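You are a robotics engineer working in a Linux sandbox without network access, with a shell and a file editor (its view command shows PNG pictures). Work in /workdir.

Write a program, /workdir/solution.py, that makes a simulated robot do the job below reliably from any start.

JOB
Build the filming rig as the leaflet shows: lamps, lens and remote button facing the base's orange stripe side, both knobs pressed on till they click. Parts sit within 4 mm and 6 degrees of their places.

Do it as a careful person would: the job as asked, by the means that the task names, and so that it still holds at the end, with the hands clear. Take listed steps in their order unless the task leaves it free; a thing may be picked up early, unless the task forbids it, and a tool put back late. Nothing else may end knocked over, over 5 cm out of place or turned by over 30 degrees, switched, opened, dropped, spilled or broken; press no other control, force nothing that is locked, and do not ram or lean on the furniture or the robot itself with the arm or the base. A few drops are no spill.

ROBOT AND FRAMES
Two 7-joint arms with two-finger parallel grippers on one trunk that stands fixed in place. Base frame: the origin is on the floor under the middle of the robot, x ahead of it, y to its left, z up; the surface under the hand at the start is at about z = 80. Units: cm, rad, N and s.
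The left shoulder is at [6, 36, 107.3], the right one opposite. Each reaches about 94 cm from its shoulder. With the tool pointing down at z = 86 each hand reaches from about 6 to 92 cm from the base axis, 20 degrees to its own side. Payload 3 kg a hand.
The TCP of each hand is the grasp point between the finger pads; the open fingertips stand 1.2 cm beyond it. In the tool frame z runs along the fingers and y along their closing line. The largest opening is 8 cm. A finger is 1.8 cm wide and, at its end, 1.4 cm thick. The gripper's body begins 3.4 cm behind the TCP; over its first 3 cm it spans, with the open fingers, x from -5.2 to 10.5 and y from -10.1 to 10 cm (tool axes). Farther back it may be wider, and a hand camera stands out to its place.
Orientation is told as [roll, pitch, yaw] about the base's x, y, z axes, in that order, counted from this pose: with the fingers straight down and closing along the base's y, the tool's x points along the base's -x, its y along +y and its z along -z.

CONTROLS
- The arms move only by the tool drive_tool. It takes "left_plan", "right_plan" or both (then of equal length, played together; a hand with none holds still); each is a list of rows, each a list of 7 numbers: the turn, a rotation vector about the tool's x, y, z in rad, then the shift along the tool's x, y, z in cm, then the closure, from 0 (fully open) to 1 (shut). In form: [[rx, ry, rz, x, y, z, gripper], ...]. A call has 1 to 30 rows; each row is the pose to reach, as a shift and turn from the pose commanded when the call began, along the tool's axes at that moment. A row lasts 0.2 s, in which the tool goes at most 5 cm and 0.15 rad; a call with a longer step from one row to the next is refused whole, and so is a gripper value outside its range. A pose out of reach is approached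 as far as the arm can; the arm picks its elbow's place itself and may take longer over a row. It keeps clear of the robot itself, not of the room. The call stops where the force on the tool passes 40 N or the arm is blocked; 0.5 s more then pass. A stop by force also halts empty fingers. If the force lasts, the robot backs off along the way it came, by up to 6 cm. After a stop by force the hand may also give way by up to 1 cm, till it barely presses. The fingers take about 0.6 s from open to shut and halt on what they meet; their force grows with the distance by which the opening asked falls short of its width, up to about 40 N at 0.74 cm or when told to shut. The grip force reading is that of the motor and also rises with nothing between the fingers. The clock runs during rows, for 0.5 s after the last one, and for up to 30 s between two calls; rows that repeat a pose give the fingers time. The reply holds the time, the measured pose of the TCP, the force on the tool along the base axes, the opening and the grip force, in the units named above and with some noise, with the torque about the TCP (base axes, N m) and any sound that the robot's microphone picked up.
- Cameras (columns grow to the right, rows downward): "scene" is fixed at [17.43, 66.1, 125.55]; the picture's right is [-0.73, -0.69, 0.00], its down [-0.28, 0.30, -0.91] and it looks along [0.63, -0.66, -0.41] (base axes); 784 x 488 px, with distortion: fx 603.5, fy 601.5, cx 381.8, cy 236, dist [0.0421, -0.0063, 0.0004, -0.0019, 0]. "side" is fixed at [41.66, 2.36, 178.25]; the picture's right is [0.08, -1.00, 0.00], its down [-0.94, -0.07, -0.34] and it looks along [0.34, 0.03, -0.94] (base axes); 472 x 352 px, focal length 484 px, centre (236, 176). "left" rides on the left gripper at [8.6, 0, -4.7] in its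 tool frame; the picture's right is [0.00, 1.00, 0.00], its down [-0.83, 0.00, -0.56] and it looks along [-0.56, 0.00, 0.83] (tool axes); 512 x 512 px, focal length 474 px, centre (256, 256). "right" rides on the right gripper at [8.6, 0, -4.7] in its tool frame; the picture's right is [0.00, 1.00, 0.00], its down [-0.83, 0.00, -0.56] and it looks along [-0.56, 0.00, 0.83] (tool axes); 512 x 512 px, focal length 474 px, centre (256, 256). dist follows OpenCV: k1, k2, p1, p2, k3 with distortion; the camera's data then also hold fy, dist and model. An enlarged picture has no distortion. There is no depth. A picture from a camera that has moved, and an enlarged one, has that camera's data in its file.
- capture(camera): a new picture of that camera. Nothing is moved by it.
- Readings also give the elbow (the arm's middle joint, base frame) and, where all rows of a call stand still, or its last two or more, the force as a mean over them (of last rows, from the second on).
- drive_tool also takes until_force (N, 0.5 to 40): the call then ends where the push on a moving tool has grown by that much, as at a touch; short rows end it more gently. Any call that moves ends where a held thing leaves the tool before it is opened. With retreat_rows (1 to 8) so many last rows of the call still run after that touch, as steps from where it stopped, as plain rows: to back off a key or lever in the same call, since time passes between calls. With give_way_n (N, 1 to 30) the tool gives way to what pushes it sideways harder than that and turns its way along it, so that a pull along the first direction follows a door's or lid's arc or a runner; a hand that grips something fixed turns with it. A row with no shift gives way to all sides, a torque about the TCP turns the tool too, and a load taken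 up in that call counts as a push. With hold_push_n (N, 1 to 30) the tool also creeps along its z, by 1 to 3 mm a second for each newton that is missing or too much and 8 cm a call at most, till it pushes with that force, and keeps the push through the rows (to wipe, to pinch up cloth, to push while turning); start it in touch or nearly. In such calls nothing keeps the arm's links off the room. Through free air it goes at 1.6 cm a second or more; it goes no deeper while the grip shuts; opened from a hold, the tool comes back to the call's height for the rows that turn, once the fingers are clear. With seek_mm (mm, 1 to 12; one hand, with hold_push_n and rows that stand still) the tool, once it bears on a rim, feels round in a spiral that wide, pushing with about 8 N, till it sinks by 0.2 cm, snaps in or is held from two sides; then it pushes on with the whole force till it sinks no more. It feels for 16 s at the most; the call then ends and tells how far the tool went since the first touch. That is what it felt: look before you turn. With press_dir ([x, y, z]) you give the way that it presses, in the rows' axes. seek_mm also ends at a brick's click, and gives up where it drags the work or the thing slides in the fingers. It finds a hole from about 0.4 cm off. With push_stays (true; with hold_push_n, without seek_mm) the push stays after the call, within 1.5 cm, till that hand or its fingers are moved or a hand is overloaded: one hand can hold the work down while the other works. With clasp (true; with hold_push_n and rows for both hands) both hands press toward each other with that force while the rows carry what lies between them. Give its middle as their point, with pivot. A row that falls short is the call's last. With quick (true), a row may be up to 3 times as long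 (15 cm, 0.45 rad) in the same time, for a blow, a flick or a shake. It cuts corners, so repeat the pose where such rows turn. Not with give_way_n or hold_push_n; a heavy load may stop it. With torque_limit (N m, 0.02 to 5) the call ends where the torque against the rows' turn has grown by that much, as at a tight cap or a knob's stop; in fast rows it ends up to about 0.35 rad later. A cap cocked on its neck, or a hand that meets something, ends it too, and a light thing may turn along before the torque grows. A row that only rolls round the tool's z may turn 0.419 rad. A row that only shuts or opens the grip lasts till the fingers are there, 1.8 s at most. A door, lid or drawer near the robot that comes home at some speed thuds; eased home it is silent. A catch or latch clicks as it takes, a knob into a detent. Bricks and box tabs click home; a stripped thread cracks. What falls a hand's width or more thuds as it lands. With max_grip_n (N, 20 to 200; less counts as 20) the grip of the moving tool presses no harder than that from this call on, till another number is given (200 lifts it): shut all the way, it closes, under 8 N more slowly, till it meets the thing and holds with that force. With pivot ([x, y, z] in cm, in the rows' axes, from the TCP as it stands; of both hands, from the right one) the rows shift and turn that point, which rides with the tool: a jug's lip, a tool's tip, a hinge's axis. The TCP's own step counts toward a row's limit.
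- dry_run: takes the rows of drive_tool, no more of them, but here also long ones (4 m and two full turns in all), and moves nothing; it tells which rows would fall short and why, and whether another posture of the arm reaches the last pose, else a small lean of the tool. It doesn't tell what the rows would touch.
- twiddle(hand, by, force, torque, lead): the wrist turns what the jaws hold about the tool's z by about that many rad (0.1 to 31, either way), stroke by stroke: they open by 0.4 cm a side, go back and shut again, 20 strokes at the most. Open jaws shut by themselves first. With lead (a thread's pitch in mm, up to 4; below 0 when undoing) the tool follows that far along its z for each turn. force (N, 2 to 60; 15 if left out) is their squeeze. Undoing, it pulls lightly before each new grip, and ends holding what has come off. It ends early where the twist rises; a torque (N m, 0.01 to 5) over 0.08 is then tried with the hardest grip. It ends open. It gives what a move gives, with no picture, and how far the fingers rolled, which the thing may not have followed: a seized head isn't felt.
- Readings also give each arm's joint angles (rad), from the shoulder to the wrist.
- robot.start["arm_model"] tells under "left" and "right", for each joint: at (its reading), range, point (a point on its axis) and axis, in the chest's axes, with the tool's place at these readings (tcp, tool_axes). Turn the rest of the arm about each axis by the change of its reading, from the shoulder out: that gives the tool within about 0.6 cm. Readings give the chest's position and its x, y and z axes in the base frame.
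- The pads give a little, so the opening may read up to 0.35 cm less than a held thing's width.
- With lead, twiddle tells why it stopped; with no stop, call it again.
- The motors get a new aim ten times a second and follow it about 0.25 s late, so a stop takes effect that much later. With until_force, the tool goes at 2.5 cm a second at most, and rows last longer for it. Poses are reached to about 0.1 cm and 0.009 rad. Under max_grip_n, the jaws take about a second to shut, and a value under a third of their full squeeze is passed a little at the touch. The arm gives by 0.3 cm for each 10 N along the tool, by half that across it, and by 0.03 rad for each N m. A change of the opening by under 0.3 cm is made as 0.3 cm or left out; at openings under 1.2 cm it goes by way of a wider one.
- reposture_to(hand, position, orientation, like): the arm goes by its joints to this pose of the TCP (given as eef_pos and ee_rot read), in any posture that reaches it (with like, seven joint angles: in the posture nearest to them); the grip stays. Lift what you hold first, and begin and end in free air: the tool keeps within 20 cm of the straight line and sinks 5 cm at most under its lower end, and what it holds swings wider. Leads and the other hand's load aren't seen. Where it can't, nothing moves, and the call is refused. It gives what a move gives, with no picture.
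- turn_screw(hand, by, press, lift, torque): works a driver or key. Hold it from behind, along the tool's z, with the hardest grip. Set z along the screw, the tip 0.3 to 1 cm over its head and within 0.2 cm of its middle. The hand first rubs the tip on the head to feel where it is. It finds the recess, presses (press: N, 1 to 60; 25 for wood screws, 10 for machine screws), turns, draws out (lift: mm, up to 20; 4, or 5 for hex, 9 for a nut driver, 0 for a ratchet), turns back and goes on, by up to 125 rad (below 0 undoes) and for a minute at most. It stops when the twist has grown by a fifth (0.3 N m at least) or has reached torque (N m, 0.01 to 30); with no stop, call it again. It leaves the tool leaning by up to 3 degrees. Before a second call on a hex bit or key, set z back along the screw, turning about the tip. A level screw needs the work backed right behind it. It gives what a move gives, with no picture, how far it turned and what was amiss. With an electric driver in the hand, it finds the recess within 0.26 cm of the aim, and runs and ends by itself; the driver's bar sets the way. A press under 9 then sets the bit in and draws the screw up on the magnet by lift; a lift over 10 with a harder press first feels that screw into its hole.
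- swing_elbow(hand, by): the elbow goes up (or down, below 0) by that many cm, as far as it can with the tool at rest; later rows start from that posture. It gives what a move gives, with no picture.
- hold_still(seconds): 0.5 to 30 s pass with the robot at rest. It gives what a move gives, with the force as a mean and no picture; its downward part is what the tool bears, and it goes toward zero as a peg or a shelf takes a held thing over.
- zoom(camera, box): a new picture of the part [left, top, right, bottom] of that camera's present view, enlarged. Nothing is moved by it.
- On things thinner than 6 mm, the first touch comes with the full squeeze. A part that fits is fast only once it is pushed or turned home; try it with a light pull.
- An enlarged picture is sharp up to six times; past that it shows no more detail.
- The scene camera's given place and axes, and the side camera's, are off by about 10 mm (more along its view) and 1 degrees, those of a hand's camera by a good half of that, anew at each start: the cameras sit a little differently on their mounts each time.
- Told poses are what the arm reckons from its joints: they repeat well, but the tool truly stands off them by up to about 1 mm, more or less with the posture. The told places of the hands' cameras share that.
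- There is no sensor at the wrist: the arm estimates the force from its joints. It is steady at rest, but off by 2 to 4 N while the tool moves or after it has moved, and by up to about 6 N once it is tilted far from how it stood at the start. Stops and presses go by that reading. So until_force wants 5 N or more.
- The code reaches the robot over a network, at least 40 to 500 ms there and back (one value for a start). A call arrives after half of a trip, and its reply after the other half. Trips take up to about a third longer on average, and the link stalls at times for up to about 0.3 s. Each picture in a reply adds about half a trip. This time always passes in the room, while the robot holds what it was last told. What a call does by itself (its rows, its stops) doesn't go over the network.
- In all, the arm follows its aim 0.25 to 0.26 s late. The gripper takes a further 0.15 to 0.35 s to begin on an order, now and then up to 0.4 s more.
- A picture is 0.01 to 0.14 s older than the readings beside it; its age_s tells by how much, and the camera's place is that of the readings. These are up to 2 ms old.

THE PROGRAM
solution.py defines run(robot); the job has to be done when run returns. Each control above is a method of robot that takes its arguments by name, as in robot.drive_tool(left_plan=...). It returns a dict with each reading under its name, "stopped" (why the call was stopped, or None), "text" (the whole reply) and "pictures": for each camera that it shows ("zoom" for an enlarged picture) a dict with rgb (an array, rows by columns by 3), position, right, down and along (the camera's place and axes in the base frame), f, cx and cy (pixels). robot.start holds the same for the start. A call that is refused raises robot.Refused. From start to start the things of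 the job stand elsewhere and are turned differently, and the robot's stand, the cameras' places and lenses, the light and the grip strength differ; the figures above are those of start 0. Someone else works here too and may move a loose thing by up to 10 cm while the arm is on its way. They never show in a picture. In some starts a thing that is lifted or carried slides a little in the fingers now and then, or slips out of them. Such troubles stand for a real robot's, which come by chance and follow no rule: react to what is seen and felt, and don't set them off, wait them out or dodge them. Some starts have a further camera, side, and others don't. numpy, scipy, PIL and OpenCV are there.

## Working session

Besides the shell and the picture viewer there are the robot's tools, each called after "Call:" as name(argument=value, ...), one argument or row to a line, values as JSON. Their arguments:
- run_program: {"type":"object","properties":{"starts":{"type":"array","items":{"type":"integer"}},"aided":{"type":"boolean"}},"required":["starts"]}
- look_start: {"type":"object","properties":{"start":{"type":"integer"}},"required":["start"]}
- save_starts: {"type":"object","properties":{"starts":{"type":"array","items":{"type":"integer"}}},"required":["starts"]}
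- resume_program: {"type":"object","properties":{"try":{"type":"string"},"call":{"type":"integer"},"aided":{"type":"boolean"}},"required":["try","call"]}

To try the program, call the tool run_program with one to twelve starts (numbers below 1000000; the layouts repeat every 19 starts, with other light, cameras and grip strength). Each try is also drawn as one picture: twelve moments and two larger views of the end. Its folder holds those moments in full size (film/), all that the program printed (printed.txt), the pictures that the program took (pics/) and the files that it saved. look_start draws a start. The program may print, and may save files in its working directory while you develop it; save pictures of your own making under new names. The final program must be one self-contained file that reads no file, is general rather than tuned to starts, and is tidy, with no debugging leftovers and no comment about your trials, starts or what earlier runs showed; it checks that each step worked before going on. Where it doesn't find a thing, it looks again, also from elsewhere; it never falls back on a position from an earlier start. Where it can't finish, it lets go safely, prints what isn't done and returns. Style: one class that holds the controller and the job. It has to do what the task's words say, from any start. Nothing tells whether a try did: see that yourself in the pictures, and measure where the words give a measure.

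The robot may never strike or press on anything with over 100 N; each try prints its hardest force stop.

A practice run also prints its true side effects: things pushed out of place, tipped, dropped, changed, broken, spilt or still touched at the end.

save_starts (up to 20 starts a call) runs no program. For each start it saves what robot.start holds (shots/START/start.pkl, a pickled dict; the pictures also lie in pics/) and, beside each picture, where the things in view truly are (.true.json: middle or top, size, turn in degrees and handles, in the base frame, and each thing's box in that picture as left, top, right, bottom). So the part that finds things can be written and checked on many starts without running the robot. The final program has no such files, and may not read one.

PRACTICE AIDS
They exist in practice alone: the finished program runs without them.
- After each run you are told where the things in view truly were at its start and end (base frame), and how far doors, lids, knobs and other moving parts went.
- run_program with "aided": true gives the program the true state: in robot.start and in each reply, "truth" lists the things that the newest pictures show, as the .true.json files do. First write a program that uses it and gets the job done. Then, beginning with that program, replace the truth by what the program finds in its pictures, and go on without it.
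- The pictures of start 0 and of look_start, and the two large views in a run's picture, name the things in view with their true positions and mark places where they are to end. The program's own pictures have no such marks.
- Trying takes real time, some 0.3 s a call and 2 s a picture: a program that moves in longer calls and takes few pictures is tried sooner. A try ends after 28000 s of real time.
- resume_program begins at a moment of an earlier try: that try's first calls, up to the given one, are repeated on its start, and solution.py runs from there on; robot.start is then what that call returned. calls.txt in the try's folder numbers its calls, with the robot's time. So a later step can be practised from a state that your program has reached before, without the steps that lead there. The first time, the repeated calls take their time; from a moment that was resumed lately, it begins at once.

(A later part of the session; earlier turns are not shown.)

```bash
cd /workdir; sed -n 250,270p src/c_vision.py; echo ......; sed -n 1,400p src/e_job.py
```

```text
    """The picture with those edges faded that an older backdrop, taken from the same place, has too."""
    now, then = (p.lens @ (inverse(p.camera) @ shift(floor * Z))[:3, [0, 1, 3]] for p in (picture, old))
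    before = cv2.warpPerspective(old.strength, now @ inverse(then), old.strength.shape[::-1])
    fresh = np.clip(1 - 1.3 * before / (picture.strength + 1e-6), 0, 1)[..., None]
    return Record(**{**vars(picture), **edge_maps(picture.gx * fresh, picture.gy * fresh, picture.grain)})


def leads(picture, form, floor, rests, allowed):
    """The few spots where a picture is most like the form, among those with its colour and near a bold edge."""
    reach = int(2.5 * np.median(form.half) * picture.f / (picture.camera[2, 3] - floor)) + 10
    likely = cv2.dilate(np.uint8(cv2.blur(picture.colours[form.colour], (5, 5)) > 0.5), np.ones((9, 9)))
    bold = cv2.dilate(np.uint8(picture.strength > 9), np.ones((reach, reach)))
    pixels = np.argwhere(likely * bold * picture.free)[:, ::-1]
    pixels = pixels[RANDOM.integers(max(len(pixels), 1), size=min(16000, 8 * len(pixels)))]
    poses = resting(form, picture, pixels, floor, rests)
    middles = poses[:, :3] @ np.r_[form.middle, 1]
    poses, middles = poses[allowed(middles)], middles[allowed(middles)]
    scores, seeds = likeness(picture, form, poses, 0.3), []
    while len(seeds) < 16 and scores.max(initial=0) > 0.2:
        seeds.append(scores.argmax())
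        scores *= np.where(norm(middles - middles[seeds[-1]]) < 2, 0.85, 1)
......
# ---------------------------------------------------------------- the robot and the job

class RigBuilder:
    """Drives the arms, keeps the map of where things are, and works through the steps.

    Whatever goes amiss raises RuntimeError; build then looks at how things stand and plans on from there.
    """

    def __init__(self, robot):
        self.robot, self.reading = robot, robot.start
        self.hands = [self.new_hand('left', 1), self.new_hand('right', -1)]
        self.working = self.hands[1]
        self.things, self.rig, self.racks, self.room = [], {}, [], []
        self.backdrops, self.mirages = [], []
        self.floor, self.mat, self.clicks = 80.5, None, 0

    # ------------------------------------------------------------ arms

    def new_hand(self, name, side):
        hand = Record(name=name, side=side, opening=8, load=None, grip=None, span=0, failures=[])
        hand.aim = self.tool(hand)
        hand.mount = hand.eye = inverse(hand.aim) @ self.camera_pose(self.robot.start['pictures'][name])
        chest = frame(np.transpose(self.reading['chest axes']), self.reading['chest position'])
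        hand.shoulder = apply(chest, np.array(self.reading['arm_model'][name]['point'][0]))
        hand.home = shift([40, side * 45, 114]) @ DOWN
        return hand

    @staticmethod
    def camera_pose(data):
        axes = Rotation.from_matrix(np.c_[data['right'], data['down'], data['along']])
        return frame(axes.as_matrix(), data['position'])

    def tool(self, hand):
        rotation = Rotation.from_euler('xyz', self.reading[f'{hand.name}_ee_rot']).as_matrix()
        return frame(rotation, self.reading[f'{hand.name}_eef_pos']) @ DOWN

    def width(self, hand):
        return self.reading[f'{hand.name}_grip_width']

    def rows(self, hand, poses):
        steps = difference(inverse(hand.aim) @ poses, np.eye(4))
        for before, turned in zip(steps[:, 3:], steps[1:, 3:]):
            if norm(turned - before) > np.pi:
                turned -= 2 * np.pi * unit(turned)
        closure = np.full(len(steps), 1 - np.clip(hand.opening / 8, 0, 1))
        return {f'{hand.name}_plan': np.c_[steps[:, 3:], steps[:, :3], closure].tolist()}

    def drive(self, hand, poses, **options):
        """Sends the tool through the poses, one a row. False if it was stopped on the way."""
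        arrived = True
        while len(poses) and arrived:
            count = np.argmax(np.r_[norm(difference(poses[:30], hand.aim)[:, 3:]), 9] > 2.2)
            self.reading = self.robot.drive_tool(**self.rows(hand, poses[:count]), **options)
            self.clicks += bool(re.search('heard:.*(snap|click)', self.reading['text']))
            arrived = not self.reading['stopped'] and 'out of reach' not in self.reading['text']
            hand.aim, poses = poses[count - 1] if arrived else self.tool(hand), poses[count:]
            if hand.load:
                self.mind_load(hand)
        return arrived

    def mind_load(self, hand):
        part = hand.load
        part.pose = self.tool(hand) @ hand.grip
        if self.width(hand) < 0.6 * hand.span - 0.05 or 'left the tool' in (self.reading['stopped'] or ''):
            hand.load, part.lost = None, True
            raise RuntimeError(f'the {part.kind} slipped out of the fingers')

    def glide(self, hand, *stops, pace=4.6, settle=0):
        if not self.drive(hand, path(hand, [hand.aim, *stops, *stops[-1:] * settle], pace)):
            raise RuntimeError(f'the {hand.name} hand was stopped on its way')

    def feel(self, hand, goal, force, pace=0.3, settle=0):
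        """Moves straight to goal until the tool meets that force. False if it did."""
        return self.drive(hand, path(hand, [hand.aim, goal, *[goal] * settle], pace), until_force=force)

    def jaws(self, hand, opening):
        hand.opening = min(opening, 8)
        self.drive(hand, hand.aim[None])

    def known(self, *but):
        return [thing for thing in self.things if not thing.lost and all(thing is not other for other in but)]

    def gaps(self, hand, tools):
        obstacles, width = self.known(hand.load) + self.room, self.width(hand)
        if not hand.load:
            return clearance(tools, hand_form(*sorted([width, hand.opening])), obstacles)
        return np.minimum(clearance(tools, hand_form(width, width), obstacles),
                          clearance(tools @ hand.grip, hand.load.form, obstacles))

    def switch_to(self, hand):
        """Takes the other hand out of this one's way."""
        if self.working is not hand:
            self.park(self.working)
            self.working = hand
        if abs(self.reading[f'{hand.name}_joint angles'][2]) > 1.5 and not hand.load:
            self.park(hand)

    def park(self, hand):
        """Takes the hand home, and the arm back to its first posture if its upper arm has wound itself round."""
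        joints = f'{hand.name}_joint angles'
        if not self.drive(hand, path(hand, [hand.aim, *self.route(hand, hand.home)])):
            self.drive(hand, path(hand, [hand.aim, raised(hand.aim, max(112 - hand.aim[2, 3], 0))]))
        if abs(self.reading[joints][2]) > 0.4 or not close(hand.aim, hand.home, 1):
            self.reading = self.robot.reposture_to(hand=hand.name, position=hand.home[:3, 3].tolist(),
                                                   orientation=[0, 0, 0], like=self.robot.start[joints])
            hand.aim = self.tool(hand)

    def way_out(self, hand, tool):
        """The stops, if any, that lead from this pose to one from which the way up is clear."""
        besides = within_reach(hand, shift(5 * np.array([0 * X, -X, X, Y, -Y])) @ tool, 0)
        gaps = [self.gaps(hand, path(hand, [tool, beside, raised(beside, 15)], 1)).min() for beside in besides]
        return besides[[np.argmax(gaps)] * int(gaps[0] < min(max(gaps), 0) - 0.3)]

    def route(self, hand, goal):
        """The stops of the lowest way to goal that is clear, or else of the clearest."""
        ends, routes = np.array([hand.aim, within_reach(hand, goal)]), []
        at_ends = np.minimum(self.gaps(hand, ends) - 0.15, 2)
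        leaving, coming = (self.way_out(hand, end) for end in ends)
        free = np.array([[ends[0], *leaving][-1], [*coming, ends[1]][0]])
        for lift in (None, 0, 2, 4, 7, 10, 14, 18):
            over = [] if lift is None else within_reach(hand, raised(free, free[:, 2, 3].max() + lift - free[:, 2, 3]))
            stops = [*leaving, *over, *coming, ends[1]]
            poses = path(hand, [ends[0], *stops], 1, 0.06)
            wanted = (at_ends + 0.15 * norm(poses[:, None, :3, 3] - ends[:, :3, 3])).min(1)
            routes.append(((self.gaps(hand, poses) - np.minimum(wanted, 2)).min(), stops))
            if routes[-1][0] > 0:
                break
        return max(routes, key=lambda route: route[0])[1]

    def travel(self, hand, goal):
        self.switch_to(hand)
        self.glide(hand, *self.route(hand, goal), settle=2)

    def can_follow(self, hand, stops):
        self.switch_to(hand)
        poses = path(hand, [hand.aim, *stops], 60, 0.8)
        return 'every row is in reach' in self.robot.dry_run(**self.rows(hand, poses))['text']

    # ------------------------------------------------------------ looking

    def look(self, hand):
        data = self.robot.zoom(camera=hand.name, box=[0, 0, 512, 512])['pictures']['zoom']
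        picture = picture_from(data)
        picture.hand, picture.opening = hand, self.width(hand)
        picture.tool = self.camera_pose(data) @ inverse(hand.mount)
        hand.aim = nudge(picture.tool, np.clip(difference(hand.aim, picture.tool) / 2, -SLACK, SLACK))
        return self.located(picture)

    @staticmethod
    def located(picture):
        """Gives the picture its camera's place, and marks what the fingers hide."""
        fingers = boxes(*finger_boxes(picture.opening, picture.opening + 0.1))
        picture.camera, picture.fingers = picture.tool @ picture.hand.eye, [Record(form=fingers, pose=picture.tool)]
        picture.free = picture.framed & ~silhouette(picture, picture.tool, fingers.solids)
        return picture

    def view(self, hand, point, yaw, pitch, distance, opening=8):
        """A picture of point from this far, with the tool turned by yaw and pitch (degrees)."""
        tool = turn(np.radians(yaw) * Z) @ turn(np.radians(pitch) * Y) @ DOWN
        camera = tool @ hand.eye
        return self.look_from(hand, shift(point - distance * camera[:3, 2] - camera[:3, 3]) @ tool, opening)

    def look_from(self, hand, tool, opening):
        """A picture from this pose of the tool, or from as near to it as the arm gets."""
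        self.switch_to(hand)
        hand.opening = opening
        stops = self.route(hand, tool)
        self.drive(hand, path(hand, [hand.aim, *stops, *stops[-1:] * 2]))
        return self.look(hand)

    def add(self, kind, pose, cov, lost=False):
        self.things.append(Record(kind=kind, form=SHAPES[kind], pose=pose, cov=cov, lost=lost, strayed=False,
                                  step=None))
        return self.things[-1]

    def survey(self):
        """Finds the base, calibrates both hand cameras on it, and finds all else."""
        pictures, base = [], None
        for hand in self.hands:
            side = hand.side
            pictures += [self.view(hand, np.array([54, side * y - 3, self.floor]), 0, 8, 48) for y in (33, 6)]
            if not base:
                place = self.find_base(hand, pictures)
                base = self.rig['base'] = self.add('base', place.pose, place.cov)
            for point, yaw, pitch, distance, opening in (((0, 0, 0), 40, -5, 36, 4.5), ((0, 0, 0), -55, 5, 36, 4.5),
                                                         ((-1, 25, 3), -65, 0, 40, 8), ((-1, 27, 3), 35, 0, 40, 8)):
                point = apply(base.pose, np.multiply(point, [1, side, 1]))
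                pictures.append(self.view(hand, point, side * yaw, pitch, distance, opening))
        self.calibrate(base, pictures)
        pictures = [self.located(picture) for picture in pictures]
        self.find_mat(base, pictures)
        wide = [picture for picture in pictures if picture.opening > 6]
        for kind in ('narrow rack', 'wide rack'):
            places = search(wide, SHAPES[kind], self.floor, self.things, UPRIGHT, self.in_front)
            self.racks += [self.add(kind, place.pose, place.cov) for place in places[:1] if place.quality > 0.4]
        for step in STEPS:
            self.add(step.kind, base.pose, base.cov, lost=True)
        for kind, part in PARTS.items():
            if part.racked:
                self.pick_out(kind, wide, 0.38, self.in_rack, [(0.4, UPRIGHT)])
            self.pick_out(kind, wide, 0.38, self.in_front, [(0, FLAT if kind in ('battery', 'knob') else UPRIGHT)])
        self.backdrops = [backdrop(picture, self.known(base, *self.racks)) for picture in pictures]

    def find_base(self, hand, pictures):
        for y in (-10, 15, -30, 35, None):
            places = search(pictures, SHAPES['base'], self.floor, [], UPRIGHT)
            if places and places[0].quality > 0.42:
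                return places[0]
            if y is not None:
                pictures = [self.view(hand, np.array([72, y, self.floor]), 0, 0, 50)]
        raise RuntimeError('the base is not to be seen')

    def calibrate(self, base, pictures):
        """Fits the cameras' mounts and the base's pose to how the base and the fingers appear in the pictures."""
        flat = shift([*base.pose[:2, 3], self.floor]) @ turn(Z * np.arctan2(base.pose[1, 0], base.pose[0, 0]))
        spread = np.array([1, 1, 1, 0.01, 0.01, 0.01] * 2 + [9, 9, 0.5, 0.002, 0.002, 1])
        change = np.zeros(18)

        def strain(change):
            eyes = {hand.name: nudge(hand.mount, part) for hand, part in zip(self.hands, np.split(change, 3))}
            misses = [whiten @ difference(picture.tool @ eyes[picture.hand.name] @ relative,
                                          nudge(flat, change[12:]) if is_base else picture.tool)
                      for picture, is_base, relative, whiten in sightings]
            return np.concatenate([change / spread, *misses])

        for base_doubt, finger_doubt in ((0.9, None), (0.25, 0.35), (0.15, 0.1)):
            sightings = []
            for picture in pictures:
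                picture.camera, picture.free, picture.fingers = picture.tool @ picture.hand.eye, picture.framed, []
                beliefs = [(base.form, base.pose, doubt(base_doubt, 0.015), doubt(0.05, 0.0015))]
                if finger_doubt and picture.opening < 6:
                    beliefs.append((fingertips(picture.opening), picture.tool, doubt(finger_doubt, 0.01),
                                    doubt(0.01, 0.01)))
                for form, pose, cov, noise in beliefs:
                    found = observe(picture, form, Record(pose=pose, cov=cov))
                    if found and found.quality > 0.5 and found.share > 0.4:
                        sightings.append((picture, form is base.form, inverse(picture.camera) @ found.pose,
                                          inverse(np.linalg.cholesky(found.cov + noise))))
            change = least_squares(strain, change, x_scale=spread, loss='soft_l1', f_scale=2).x
            for hand, part in zip(self.hands, np.split(change, 3)):
                hand.eye = nudge(hand.mount, part)
            base.pose, base.cov = nudge(flat, change[12:]), doubt(0.04, 0.002)
        if any(sum(entry[0].hand is hand for entry in sightings) < 3 for hand in self.hands):
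            raise RuntimeError('the hand cameras could not be calibrated')
        self.floor = base.pose[2, 3]

    def find_mat(self, base, pictures):
        mat = self.mat = Record(form=SHAPES['mat'], pose=base.pose, cov=doubt((1.5, 1.5, 0.01), (0.001, 0.001, 0.02)))
        for picture in pictures:
            found = fit(picture, mat.form, mat.pose, mat, [base], (1.5, 0.8, 0.4, 0.2))
            if found:
                mat.pose, mat.cov = found.pose, found.cov + doubt((0.3, 0.3, 0.001), 0.0005)
        self.room = [mat, *surroundings(mat.pose)]

    def in_front(self, points):
        return (apply(inverse(self.mat.pose), points)[..., 0] < 21) & (points[..., 0] > 25)

    def in_rack(self, points):
        lowered = points * [1, 1, 0] + (self.floor + 1) * Z
        return np.any([inside(rack, lowered) for rack in self.racks] + [points[..., 0] < 0], 0)

    def support(self, point):
        """The height of the mat or the table under a point."""
        return self.floor if inside(self.mat, point * [1, 1, 0] + (self.floor - 0.25) * Z) else self.floor - 0.5

    def pick_out(self, kind, pictures, least, allowed, lies=ANY_LIE):
        """Gives the lost parts of a kind the best places that the pictures bear out, if of the least quality.

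        allowed tells where to search; a lie tells how high over the mat, and in which rests.
        """
        missing = [thing for thing in self.things if thing.kind == kind and thing.lost]
        places = [place for height, rests in lies if missing
                  for place in search(pictures, SHAPES[kind], self.floor + height, self.known(), rests, allowed)]
        for place in sorted(places, key=lambda place: -place.evidence * (1 if abs(place.pose[2, 2]) > 0.9 else 0.6)):
            place.kind = kind
            self.settle(place)
            if missing and self.could_rest(place) and self.accept(missing[0], place, least):
                missing.pop(0)

    def accept(self, part, place, least):
        """Takes a lost part to be at this place if that is of the least quality, or of more where it failed before."""
        middle = apply(place.pose, part.form.middle)
        disproved = sum(kind == part.kind and norm(middle - spot) < 1.5 for kind, spot in self.mirages)
        if place.quality > least + 0.15 * disproved:
            part.pose, part.cov, part.lost = place.pose, place.cov, False
        return not part.lost

    def could_rest(self, part):
        """Does a part, so placed, lie on the mat or the table or lean on something, and pass through nothing?"""
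        middle, solid = apply(part.pose, part.form.middle), self.known(*self.racks * PARTS[part.kind].racked)
        low = middle[2] - self.support(middle) < part.form.half[np.abs(part.pose[2, :3]).argmax()] + 0.8
        return clearance(part.pose[None], part.form, solid + self.room[2:]) > -0.7 and (
            low or clearance(part.pose[None], part.form, self.known() + self.room) < 0.4)

    def settle(self, part):
        """Where a loose part lies about flat on the mat or the table, or stands in a rack, takes it to be exactly so."""
        if PARTS[part.kind].turns == ROUND and norm(part.pose[:2, 2]) > 0.1:
            part.pose = part.pose @ turn(Z * np.arctan2(part.pose[2, 1], part.pose[2, 0]))
        upward, middle = np.abs(part.pose[2, :3]).argmax(), apply(part.pose, part.form.middle)
        racked = PARTS[part.kind].racked and upward == 2 and self.in_rack(middle)
        miss = np.r_[self.support(middle) + 0.4 * racked + part.form.half[upward] - middle[2],
                     np.cross(part.pose[:3, upward], Z)[:2] * np.sign(part.pose[2, upward])]
        slopes = np.array([np.r_[Z, np.cross(middle - part.pose[:3, 3], Z)], np.r_[0 * X, X], np.r_[0 * X, Y]])
        spread = slopes @ part.cov @ slopes.T + np.diag([0.04, *[0.05 if racked else 0.004] * 2]) ** 2
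        if abs(miss[0]) < 0.3 + 2 * spread[0, 0] ** 0.5 and norm(miss[1:]) < 0.04 + 3 * norm(np.diag(spread)[1:] ** 0.5):
            gain = part.cov @ slopes.T @ inverse(spread)
            part.pose, part.cov = nudge(part.pose, gain @ miss), part.cov - gain @ slopes @ part.cov

    def track(self, picture, thing, *doubts):
        """Brings the poses of a thing and of what it bears up to date, looking wider by each doubt in turn.

        A part that has strayed may also be the other way round. False if it isn't there, None if too little shows.
        """
        def near(pose, cov):
            return observe(picture, thing.form, Record(pose=pose, cov=cov), self.known(thing))

        best = near(thing.pose, doubts[0])
        if not best or best.share < 0.15:
            return None
        for cov in doubts[1:]:
            best = better(best, near(thing.pose, cov)) if best.quality < 0.86 else best
        for pose in best.pose @ turned(thing.form, np.pi) if thing.strayed and best.quality < 0.86 else ():
            best = better(best, near(pose, doubt(0.15, 0.04)))
        if best.quality > 0.38:
            self.carry_along(thing, best.pose @ inverse(thing.pose))
            thing.cov = best.cov
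        return bool(best.quality > 0.38)

    def carry_along(self, thing, motion):
        thing.pose = motion @ thing.pose
        for part in self.things:
            if part.step and self.rig.get(part.step.parent) is thing:
                self.carry_along(part, motion)

    def track_rig(self, picture, parent):
        """Tracks the base, and then the part of the rig that is to bear another."""
        base = self.rig['base']
        seen = self.track(picture, base, doubt(0.08, 0.002), doubt((0.8, 0.8, 0.08), (0.002, 0.002, 0.06)))
        if parent is base:
            return seen
        return self.track(picture, parent, parent.cov + doubt(0.05, 0.012), doubt(0.2, 0.025))

    def track_load(self, picture, hand):
        """Measures how the part sits in the fingers, where it may have slid or swung about their closing line."""
        part, axes = hand.load, np.kron(np.eye(2), picture.tool[:3, :3])
        part.pose = picture.tool @ hand.grip
        if PARTS[part.kind].squeeze:
            unsquash = np.diag([1, hand.span / (picture.opening + 0.08), 1, 1])
            picture = Record(**{**vars(picture), 'camera': picture.tool @ unsquash @ hand.eye})
        seen = self.track(picture, part, *(
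            axes @ doubt((slide, 0.04, slide), (0.015, swing, 0.015), hand.grip[:3, 3]) @ axes.T
            for slide, swing in ((0.12, 0.03), (0.6, 0.2), (0.6, 0.7))))
        hand.grip = inverse(picture.tool) @ part.pose
        return seen

    def disprove(self, part):
        part.lost = True
        self.mirages.append((part.kind, apply(part.pose, part.form.middle)))

    def views_of(self, point, distance):
        hand = self.hands[int(point[1] < 0)]
        return [self.view(hand, point, hand.side * yaw, 0, distance) for yaw in (-40, 30)]

    def views_of_rig(self):
        points = apply(self.rig['base'].pose, np.array([[0, 5, 8], [0, -5, 8]]))
        return [self.view(self.working, point, yaw, 0, 36) for point, yaw in zip(points, (-50, 50))]

    def view_changes(self, old):
        return changes(self.look_from(old.hand, old.tool, old.opening), old, self.floor)

    def scan(self, last):
        """Yields a few pictures at a time, the likeliest first, with the least quality that a find in them needs.

        The first show only what has changed since the survey; the later ones show all that is on the table.
        """
        olds = sorted(self.backdrops, key=lambda old: norm(project(old, last[None])[0][0] - old.lens[:2, 2]))
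        spots = [self.mat.pose[:3, 3] + [x, y, 0] for x in (0, -22) for y in (0, 28, -28)]
        for least in (0.45, 0.33):
            for k in range(0, len(olds), 3):
                yield [self.view_changes(old) for old in sorted(olds[k:k + 3], key=lambda old: old.hand.side)], least
            for spot in sorted([last, *spots], key=lambda spot: norm(spot - last)):
                yield self.views_of(spot, 40), least + 0.07

    def find_again(self, part):
        """Looks for a lost part in the rig's seats and then all over the table, and looks closer at what turns up."""
        last, part.strayed = np.r_[apply(part.pose, part.form.middle)[:2], self.floor], True
        if self.find_in_seat(part, self.views_of_rig()):
            return
        for pictures, least in self.scan(last):
            self.pick_out(part.kind, pictures, least, self.in_front)
            if not part.lost:
                lead, part.lost = apply(part.pose, part.form.middle), True
                closer = self.views_of(lead, 34)
                self.pick_out(part.kind, closer + pictures, least - 0.03, lambda points: norm(points - lead) < 4)
                if not part.lost:
                    return self.check_around(part, closer)
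        raise LookupError(f'the {part.kind} is not to be found')

    def find_in_seat(self, part, pictures):
        """Looks whether a lost part sits in or on a free seat that it would fit."""
```

```bash
cd /workdir; sed -n 400,790p src/e_job.py
```

```text
        """Looks whether a lost part sits in or on a free seat that it would fit."""
        pictures, places = [unexplained(picture, self.known()) for picture in pictures], []
        for step in self.open_steps():
            if step.kind.split()[-1] == part.kind.split()[-1] and step.parent in self.rig:
                seat, out = self.rig[step.parent].pose @ step.seat, RANDOM.uniform(0, 1, 3000)
                play = out[:, None] * RANDOM.standard_normal((len(out), 6)) * [0.5, 0.5, 0, 0.1, 0.1, 0.15]
                poses = home_in(pictures, part.form, nudge(raised(seat, out * step.depth), play), stride(part.form), 16)
                places.append(best_of(pictures, part.form, [seat, *poses[:2]], self.known(), np.pi))
        return any(self.accept(part, place, 0.55) for place in sorted(places, key=lambda place: -place.evidence))

    def check_around(self, part, pictures):
        """Looks whether the loose parts near one that fell or was moved are still where they were."""
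        for other in self.known(part):
            if other.kind in PARTS and not other.step and norm(other.pose[:3, 3] - part.pose[:3, 3]) < 12:
                seen = [self.track(picture, other, other.cov + doubt(0.1, 0.02), doubt(0.5, 0.1)) for picture in pictures]
                other.lost = seen == [False, False]

    def is_seated(self, part, step):
        seat = self.rig[step.parent].pose @ step.seat
        miss = difference(nearest_alike(part.kind, part.pose, seat), seat)
        return norm(miss[:3]) < 0.55 and norm(miss[3:]) < 0.14

    def inspect(self):
        """Looks at the rig from two sides, and strikes off the steps whose parts are not in their seats."""
        base, pictures = self.rig['base'], self.views_of_rig()
        if not any([self.track_rig(picture, base) for picture in pictures]):
            self.carry_along(base, self.find_base(self.working, pictures).pose @ inverse(base.pose))
        sightings = {step.name: [self.track(picture, self.rig[step.name], doubt(0.1, 0.025), doubt((0.3, 0.3, 1), 0.08))
                                 for picture in pictures] for step in STEPS
                     if step.name in self.rig and not step.clicks and not (step.parent == 'base' and self.bears(step))}
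        for name, seen in reversed(sightings.items()):
            part = self.rig[name]
            if not self.bears(part.step):
                part.lost = False in seen and not any(seen)
                if part.lost or not self.is_seated(part, part.step):
                    part.step = None
                    del self.rig[name]
                elif all(seen):
                    part.strayed = False

    def bears(self, step):
        return any(other.parent == step.name and other.name in self.rig for other in STEPS)

    # ------------------------------------------------------------ planning

    def free_spots(self, part):
        """Spots on the mat and the table, in front of the base, with room for the part."""
        spots = apply(self.mat.pose, np.array([[x, y, 0] for y in (0, 11, -11, 22, -22) for x in (-9.5, -20)]))
        room = boxes((*[norm(part.form.half[:2])] * 2, (0, 9)))
        spots = spots[np.argsort(clearance(shift(spots), room, self.known(part)) < 1, kind='stable')[:4]]
        return [np.r_[spot[:2], self.support(spot)] for spot in spots]

    def stations(self, part, step):
        """Where a part can be put down to be taken anew: each a joint or None, the part's poses there, and a cost."""
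        form, turns = part.form, PARTS[part.kind].turns
        upright = (part.pose @ symmetries(part.kind))[:, 2, 2].max()
        rests = RESTS[[0, 3, 5] + [1] * (turns < 3) + [2, 4] * (turns < 2)]
        for rest in rests[rests[:, 2, 2] > upright - 0.8]:
            halves = np.abs(rest[:3, :3]) @ form.half
            yaws = turn(np.outer(np.arange(0, 6.28 / turns if abs(rest[2, 2]) > 0.5 else 6.28, np.pi / 4), Z))
            spots = shift(np.array(self.free_spots(part)) + halves[2] * Z)
            poses = (spots[:, None] @ yaws @ rest @ shift(-form.middle)).reshape(-1, 4, 4)
            if halves[2] < 8 * halves[:2].min():
                free = clearance(poses, form, self.known(part)) > 0.5
                yield None, poses[free], 1 + 0.05 * (halves[2] / halves.min()) ** 2
        for other in STEPS:
            if PARTS[other.kind] is PARTS[step.kind] and other.kind != step.kind and other.name not in self.rig:
                yield other, (self.rig[other.parent].pose @ other.seat)[None], 2

    def rise(self, part):
        """How far a part has to be lifted to be clear of its rack or seat."""
        heights = np.arange(2.5, 7.1, 0.5)
        return heights[np.argmax(clearance(raised(part.pose, heights), part.form, self.known(part)) > 0.3)]

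    def options(self, part, step, ways):
        """The moves that bring a part toward its seat, directly or by way of a station, with their total costs."""
        alike, usual, obstacles = symmetries(part.kind), list(grasps(part.kind)), self.known(part) + self.room
        yaws, seat, holder = alike[:PARTS[part.kind].turns], self.rig[step.parent].pose @ step.seat, self.working

        def effort(poses, copies, way, wanted, rise, lean_cost):
            places, wanted = (poses[:, None] @ copies).reshape(-1, 4, 4), np.broadcast_to(wanted, (2, len(way.poses)))
            costs = efforts(self.hands, places, way, wanted, obstacles, rise, lean_cost)
            return costs.reshape(2, len(poses), len(copies), len(way.poses))

        def putting(joint, poses, way, wanted):
            if not joint:
                return effort(poses, yaws, way, wanted, 2.5, 2)
            unsighted = np.maximum(way.poses[:, 2, :3] @ holder.eye[:3, 2] + 0.4, 0)
            return effort(poses, yaws, way, wanted, joint.rise, 5) + 15 * unsighted

        def moves(joint, poses, onward):
            for way, take in takes:
                put = putting(joint, poses, way, np.isfinite(take).any(1)) + np.reshape(onward, (-1, 1, 1))
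                totals = take.min(1) + put.min((1, 2))
                for h, g in np.argwhere(np.isfinite(totals)):
                    spot, yaw = divmod(put[h, ..., g].argmin(), len(yaws))
                    yield Record(hand=self.hands[h], part=part, joint=joint, width=way.width, grasp=way.poses[g],
                                 alike=alike[take[h, :, g].argmin()], place=poses[spot] @ yaws[yaw], cost=totals[h, g])

        if holder.load is part:
            takes = [(Record(width=holder.span, poses=inverse(holder.grip)[None]),
                      np.array([[[0 if hand is holder else np.inf]] for hand in self.hands]))]
        else:
            takes = [(way, effort(part.pose[None], alike, way, True, self.rise(part), 2)[:, 0] + way.costs)
                     for way in ways if len(way.poses)]
        takes = [(way, take) for way, take in takes if np.isfinite(take).any()]
        found = list(moves(step, seat[None], 0))
        if takes and min((move.cost for move in found), default=9) > 3:
            fits = [putting(step, seat[None], way, True).min((1, 2)) + way.costs for way in usual]
            for joint, poses, cost in self.stations(part, step):
                if len(poses):
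                    onward = [(effort(poses, alike, way, np.isfinite(fit), 2.5, 2) + fit[:, None, None]).min((0, 2, 3))
                              for way, fit in zip(usual, fits)]
                    found += moves(joint, poses, cost + np.minimum(np.min(onward, 0), 25 - 5 * poses[:, 2, 2]))
        return found

    def moves_for(self, parts, step):
        """The moves for these parts, cheapest first; odd grasps are tried where the usual ones serve badly."""
        moves = []
        for ways in (grasps, odd_grasps):
            if all(move.cost > 10 for move in moves):
                moves += [move for part in parts for move in self.options(part, step, ways(part.kind))]
        return sorted(moves, key=lambda move: move.cost)

    def plan(self, step):
        """The cheapest move toward this step that the arm can follow."""
        load = self.working.load
        parts = [load] if load else [thing for thing in self.known() if thing.kind == step.kind and not thing.step]
        for move in self.moves_for(parts, step)[:30]:
            hand, take, put = move.hand, move.part.pose @ move.alike @ move.grasp, move.place @ move.grasp
            over = [within_reach(hand, raised(tool, max(108 - tool[2, 3], 0))) for tool in (take, put)]
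            if self.can_follow(hand, [over[0], take, over[0], over[1], put]):
                return move
        if load:
            self.set_down(self.working)
        elif not self.drag(parts[0]):
            self.disprove(parts[0])
        raise RuntimeError(f'no grasp brings the {step.kind} to its place')

    def drags(self, part):
        """Ways to draw a part along under the shut fingertips, as hand, tool and shift; the most freeing come first."""
        skin, middle, obstacles = part.form.skin, apply(part.pose, part.form.middle), self.known(part) + self.room
        tops = apply(part.pose, RANDOM.choice(skin[skin[:, 3:6] @ part.pose[2, :3] > 0.5, :3], 6000))
        leans, yaws = RANDOM.normal(0, 0.45, tops.shape) * (X + Y), np.outer(RANDOM.uniform(0, 6.28, len(tops)), Z)
        way = Record(width=0, poses=shift(tops + 0.7 * Z) @ turn(leans) @ turn(yaws) @ DOWN @ shift(-1.15 * Z))
        apart = np.tile(clearance(way.poses, hand_form(0, 0), [part]) > 0, (2, 1))
        first = efforts(self.hands, UPRIGHT, way, apart, obstacles, 2.5, 2) + 0.5 * norm(tops - middle)
        chosen = first.min(0)[0].argsort()[:200]
        way.poses, first, lengths, found = way.poses[chosen], first[..., chosen], np.arange(2, 13, 2), []
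        for heading in turn(np.outer(np.arange(12) * np.pi / 6, Z)):
            pulls = shift(np.outer(lengths, heading[:3, 0]))
            costs = np.maximum(first, efforts(self.hands, pulls, way, np.isfinite(first[:, 0]), obstacles, 2.5, 2))
            costs[:, clearance(pulls @ raised(part.pose, 0.1), part.form, obstacles) < -0.3] = np.inf
            room = (clearance(shift(middle) @ pulls, boxes((0.1, 0.1, (4, 25))), obstacles, 11.0)
                    + 3 * clearance(pulls @ part.pose, part.form, self.known(part)) + 2 * np.minimum(lengths, 8))
            for hand, cost in zip(self.hands, np.maximum.accumulate(costs, 1)):
                gain = room + np.minimum(spare_reach(hand, shift(middle) @ pulls @ DOWN), 6)
                found += zip(cost.min(1) - 0.5 * gain, [hand] * len(pulls), way.poses[cost.argmin(1)], pulls)
        return [rest for cost, *rest in sorted(found, key=lambda drag: drag[0])[:20] if cost < np.inf]

    # ------------------------------------------------------------ handling

    def clasp(self, hand, part, width):
        """Shuts the fingers. False if they don't meet the part's width."""
        squeeze = PARTS[part.kind].squeeze
        self.jaws(hand, width - squeeze if squeeze else 0)
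        return max(width - 0.3 - (squeeze or 0), 0.1) < self.width(hand) < width + 0.25

    def take(self, move):
        """Looks closely at the part, grasps it and lifts it clear. False if it isn't where the move has it."""
        hand, part = move.hand, move.part
        part.pose = planned = part.pose @ move.alike
        hand.opening = min(move.width + 1.3, 8)
        self.travel(hand, part.pose @ move.grasp @ shift(-7 * Z))
        lever = -planned[:3, :3] @ part.form.middle
        seen = self.track(self.look(hand), part, part.cov + doubt(0.15, 0.04, lever),
                          part.cov + doubt((1, 1, 0.2), (0.05, 0.05, 0.3), lever))
        if seen is False:
            self.disprove(part)
            return False
        self.settle(part)
        part.pose = nearest_alike(part.kind, part.pose, planned)
        goal, rise = part.pose @ move.grasp, self.rise(part)
        if not close(goal, planned @ move.grasp, 1):
            return False
        self.glide(hand, within_reach(hand, goal @ shift(-2.5 * Z), 0.3), pace=2.5)
        if not self.feel(hand, goal, 10, 0.5) and norm(difference(hand.aim, goal)[:3]) > 0.4:
            raise RuntimeError(f'the fingers do not get round the {part.kind}')
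        if not self.clasp(hand, part, move.width):
            self.let_go(hand, move.width)
            raise RuntimeError(f'the fingers missed the {part.kind}')
        hand.load, hand.grip, hand.span = part, inverse(move.grasp), move.width
        upward = part.pose[:3, 2] if part.pose[2, 2] > 0.99 else Z
        self.glide(hand, shift(rise * upward) @ hand.aim, pace=1.3)
        return True

    def drag(self, part):
        """Draws a part that no grasp reaches into the open, where it has to be found anew. False if there is no way."""
        for hand, tool, pull in self.drags(part):
            if self.can_follow(hand, [within_reach(hand, raised(tool, 20)), tool, pull @ tool]):
                hand.opening = 0
                self.travel(hand, raised(tool, 3))
                part.pose, part.lost = pull @ part.pose, True
                self.feel(hand, raised(tool, -1.5), 6)
                self.drive(hand, path(hand, [*[hand.aim] * 5, pull @ hand.aim], 0.5), hold_push_n=8,
                           press_dir=(-hand.aim[2, :3]).tolist())
                hand.aim = self.tool(hand)
                self.glide(hand, raised(hand.aim, 2.5), pace=1.3)
                return True
        return False

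    def let_go(self, hand, width):
        hand.load, hand.opening = None, min(width + 1.2, 8)
        self.drive(hand, path(hand, [hand.aim, self.tool(hand)]))
        self.glide(hand, *within_reach(hand, hand.aim @ shift([-3 * Z, -7 * Z]), 0.3), pace=2.3, settle=2)

    def stand(self, hand, place):
        """Puts the part that the hand holds down on the mat or the table."""
        part, tool = hand.load, place @ inverse(hand.grip)
        self.travel(hand, raised(tool, 3))
        if self.track_load(self.look(hand), hand):
            exact = place @ inverse(hand.grip)
            tool = exact if close(exact, tool, 5) and self.gaps(hand, raised(exact, [0.5])) > 0 else tool
            self.feel(hand, raised(tool, 2), 10, 1)
        self.feel(hand, raised(tool, -0.6), 6)
        self.let_go(hand, hand.span)
        part.cov = doubt(0.15, 0.03)
        part.lost = self.track(self.look(hand), part, part.cov, doubt(0.6, 0.2)) is False
        self.settle(part)

    def set_down(self, hand):
        """Puts the part down on a free spot, on the face that is lowest."""
        part = hand.load
        upward = np.abs(part.pose[2, :3]).argmax()
        pose = turn(tipping(part.pose[:3, upward] * np.sign(part.pose[2, upward]), Z)) @ part.pose
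        middle = self.free_spots(part)[0] + part.form.half[upward] * Z
        self.stand(hand, shift(middle - apply(pose, part.form.middle)) @ pose)

    def insert(self, hand, joint, place):
        """Slides the part that the hand holds into its seat, feeling for the mouth where it meets the rim.

        Where it meets nothing at all it has passed by, and is tried nearer to the middle of what is to bear it.
        False if the part or its seat turns out to be placed so differently that the move needs planning anew.
        """
        part, parent = hand.load, self.rig[joint.parent]
        seat = inverse(parent.pose) @ place

        def tool_over(gap):
            return parent.pose @ shift(joint.aside * X + (joint.depth + gap) * Z) @ seat @ inverse(hand.grip)

        def offset():
            return (inverse(parent.pose @ seat) @ part.pose)[:3, 3]

        planned = tool_over(1)
        self.travel(hand, tool_over(4.5))
        for reach in (None, 3, 4, 6):
            picture = self.look(hand)
            seen = self.track_load(picture, hand), self.track_rig(picture, parent)
            if seen[0] is False or (seen[1] is False and not reach):
                self.set_down(hand)
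                raise RuntimeError(f'the {part.kind} or the {joint.parent} is not where it was')
            if not close(tool_over(1), planned, 0.8):
                return False
            if reach:
                axis, mouth = parent.pose[:3, 2], apply(parent.pose @ seat, (joint.depth + 0.5) * Z)
                start = frame(hand.aim[:3, :3], mouth - picture.tool[:3, :3] @ hand.grip[:3, 3])
                rows = shift(-np.outer(np.arange(0, joint.depth + 1.8, 0.26), axis)) @ start
                passed_by = self.drive(hand, rows, until_force=8)
                if offset()[2] > 0.5:
                    self.drive(hand, np.array([hand.aim] * 2), hold_push_n=10, seek_mm=reach,
                               press_dir=(-axis @ hand.aim[:3, :3]).tolist())
                    pressed = shift(-0.5 * axis) @ self.tool(hand)
                    self.track_load(self.look(hand), hand)
                    hand.aim = pressed
                if offset()[2] < max(0.5, joint.depth - 0.8) and norm(offset()[:2]) < 0.8 and not passed_by:
                    return True
                self.glide(hand, shift((joint.depth + 1.5 - offset()[2]) * axis) @ hand.aim, pace=1)
                seat = shift(-0.5 * passed_by * unit(seat[:3, 3] * (X + Y))) @ seat
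                planned = tool_over(1)
            if not self.feel(hand, tool_over(1), 10, 0.5, settle=2):
                break
        raise RuntimeError(f'the {part.kind} does not go into its seat')

    def press_knob(self, hand, axis, clicks):
        """Presses the knob that the hand holds till it clicks; failing that, presses on its top with the fingertips."""
        knob = hand.load
        if self.clicks == clicks:
            self.feel(hand, shift(-1.8 * axis) @ hand.aim, 28, 0.2)
        if self.clicks == clicks:
            self.let_go(hand, hand.span)
            self.jaws(hand, 0)
            top = frame(hand.aim[:3, :3], apply(knob.pose, 1.5 * Z) - 1.15 * hand.aim[:3, 2])
            self.glide(hand, shift(1.2 * axis) @ top, pace=2)
            self.feel(hand, shift(-2.5 * axis) @ top, 35, 0.2)
            self.glide(hand, shift(1.2 * axis) @ top, pace=1)
        if self.clicks == clicks:
            raise RuntimeError('the knob does not click')

    def fit_part(self, move, step):
        """Seats the part that the hand holds, lets go of it, and looks whether it stays."""
        hand, part, joint, clicks = move.hand, move.part, move.joint, self.clicks
        parent = self.rig[joint.parent]
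        if not self.insert(hand, joint, move.place):
            return
        if joint.clicks:
            self.press_knob(hand, parent.pose[:3, 2], clicks)
        part.pose, part.cov = parent.pose @ joint.seat, doubt(0.1, 0.03)
        if joint is step:
            part.step, self.rig[step.name] = step, part
        self.let_go(hand, move.width)
        picture = self.look(hand)
        self.track_rig(picture, self.rig['base'])
        seen = self.track(picture, part, part.cov, doubt((0.3, 0.3, 1), 0.08))
        if not joint.clicks and (seen is False or not self.is_seated(part, joint)):
            raise RuntimeError(f'the {part.kind} does not seem to be in its seat')
        if all(other.parent != joint.name for other in STEPS):
            part.pose = parent.pose @ joint.seat
        for either in self.hands:
            either.failures.clear()
        if part.step and part.strayed:
            self.inspect()

    def advance(self, step):
        """Makes one move toward this step, unless a part has to be found first."""
        for part in self.things:
            if part.lost:
                return self.find_again(part)
        move = self.plan(step)
        goal = move.part.pose @ move.alike @ move.grasp
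        try:
            if move.hand.load or self.take(move):
                goal = move.place @ move.grasp
                if move.joint:
                    self.fit_part(move, step)
                else:
                    self.stand(move.hand, move.place)
        except RuntimeError:
            move.hand.failures += [goal] * (not move.part.lost)
            raise

    def recover(self):
        """Backs the hand away from whatever went amiss; with free fingers, looks whether the rig has suffered."""
        hand = self.working
        away = raised(hand.aim, 2) if hand.load else hand.aim @ shift(-4 * Z)
        self.feel(hand, within_reach(hand, away), 20, 0.5)
        if not hand.load:
            self.inspect()

    def open_steps(self):
        return [step for step in STEPS if step.name not in self.rig]

    def build(self):
        self.survey()
        setbacks, shaken = 0, False
        for _ in range(140):
            try:
                if shaken:
                    self.recover()
                shaken = False
                if self.open_steps():
                    self.advance(self.open_steps()[0])
                if not self.open_steps():
                    self.inspect()
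                    if not self.open_steps():
                        return
            except (RuntimeError, self.robot.Refused) as trouble:
                setbacks, shaken = setbacks + 1, True
                print(f'Setback: {trouble}.')
                if setbacks > 24:
                    break
        raise RuntimeError('too many setbacks')

    def withdraw(self):
        """Puts down what is still held, and takes the hand clear."""
        hand = self.working
        if hand.load:
            self.set_down(hand)
        self.park(hand)


def run(robot):
    builder = RigBuilder(robot)
    for task in (builder.build, builder.withdraw):
        try:
            task()
        except (RuntimeError, LookupError, robot.Refused) as trouble:
            print(f'Stopped: {trouble}.')
    undone = ', '.join(step.name for step in builder.open_steps())
    print(f'Not done: {undone}.' if undone else 'The rig is built.')
```

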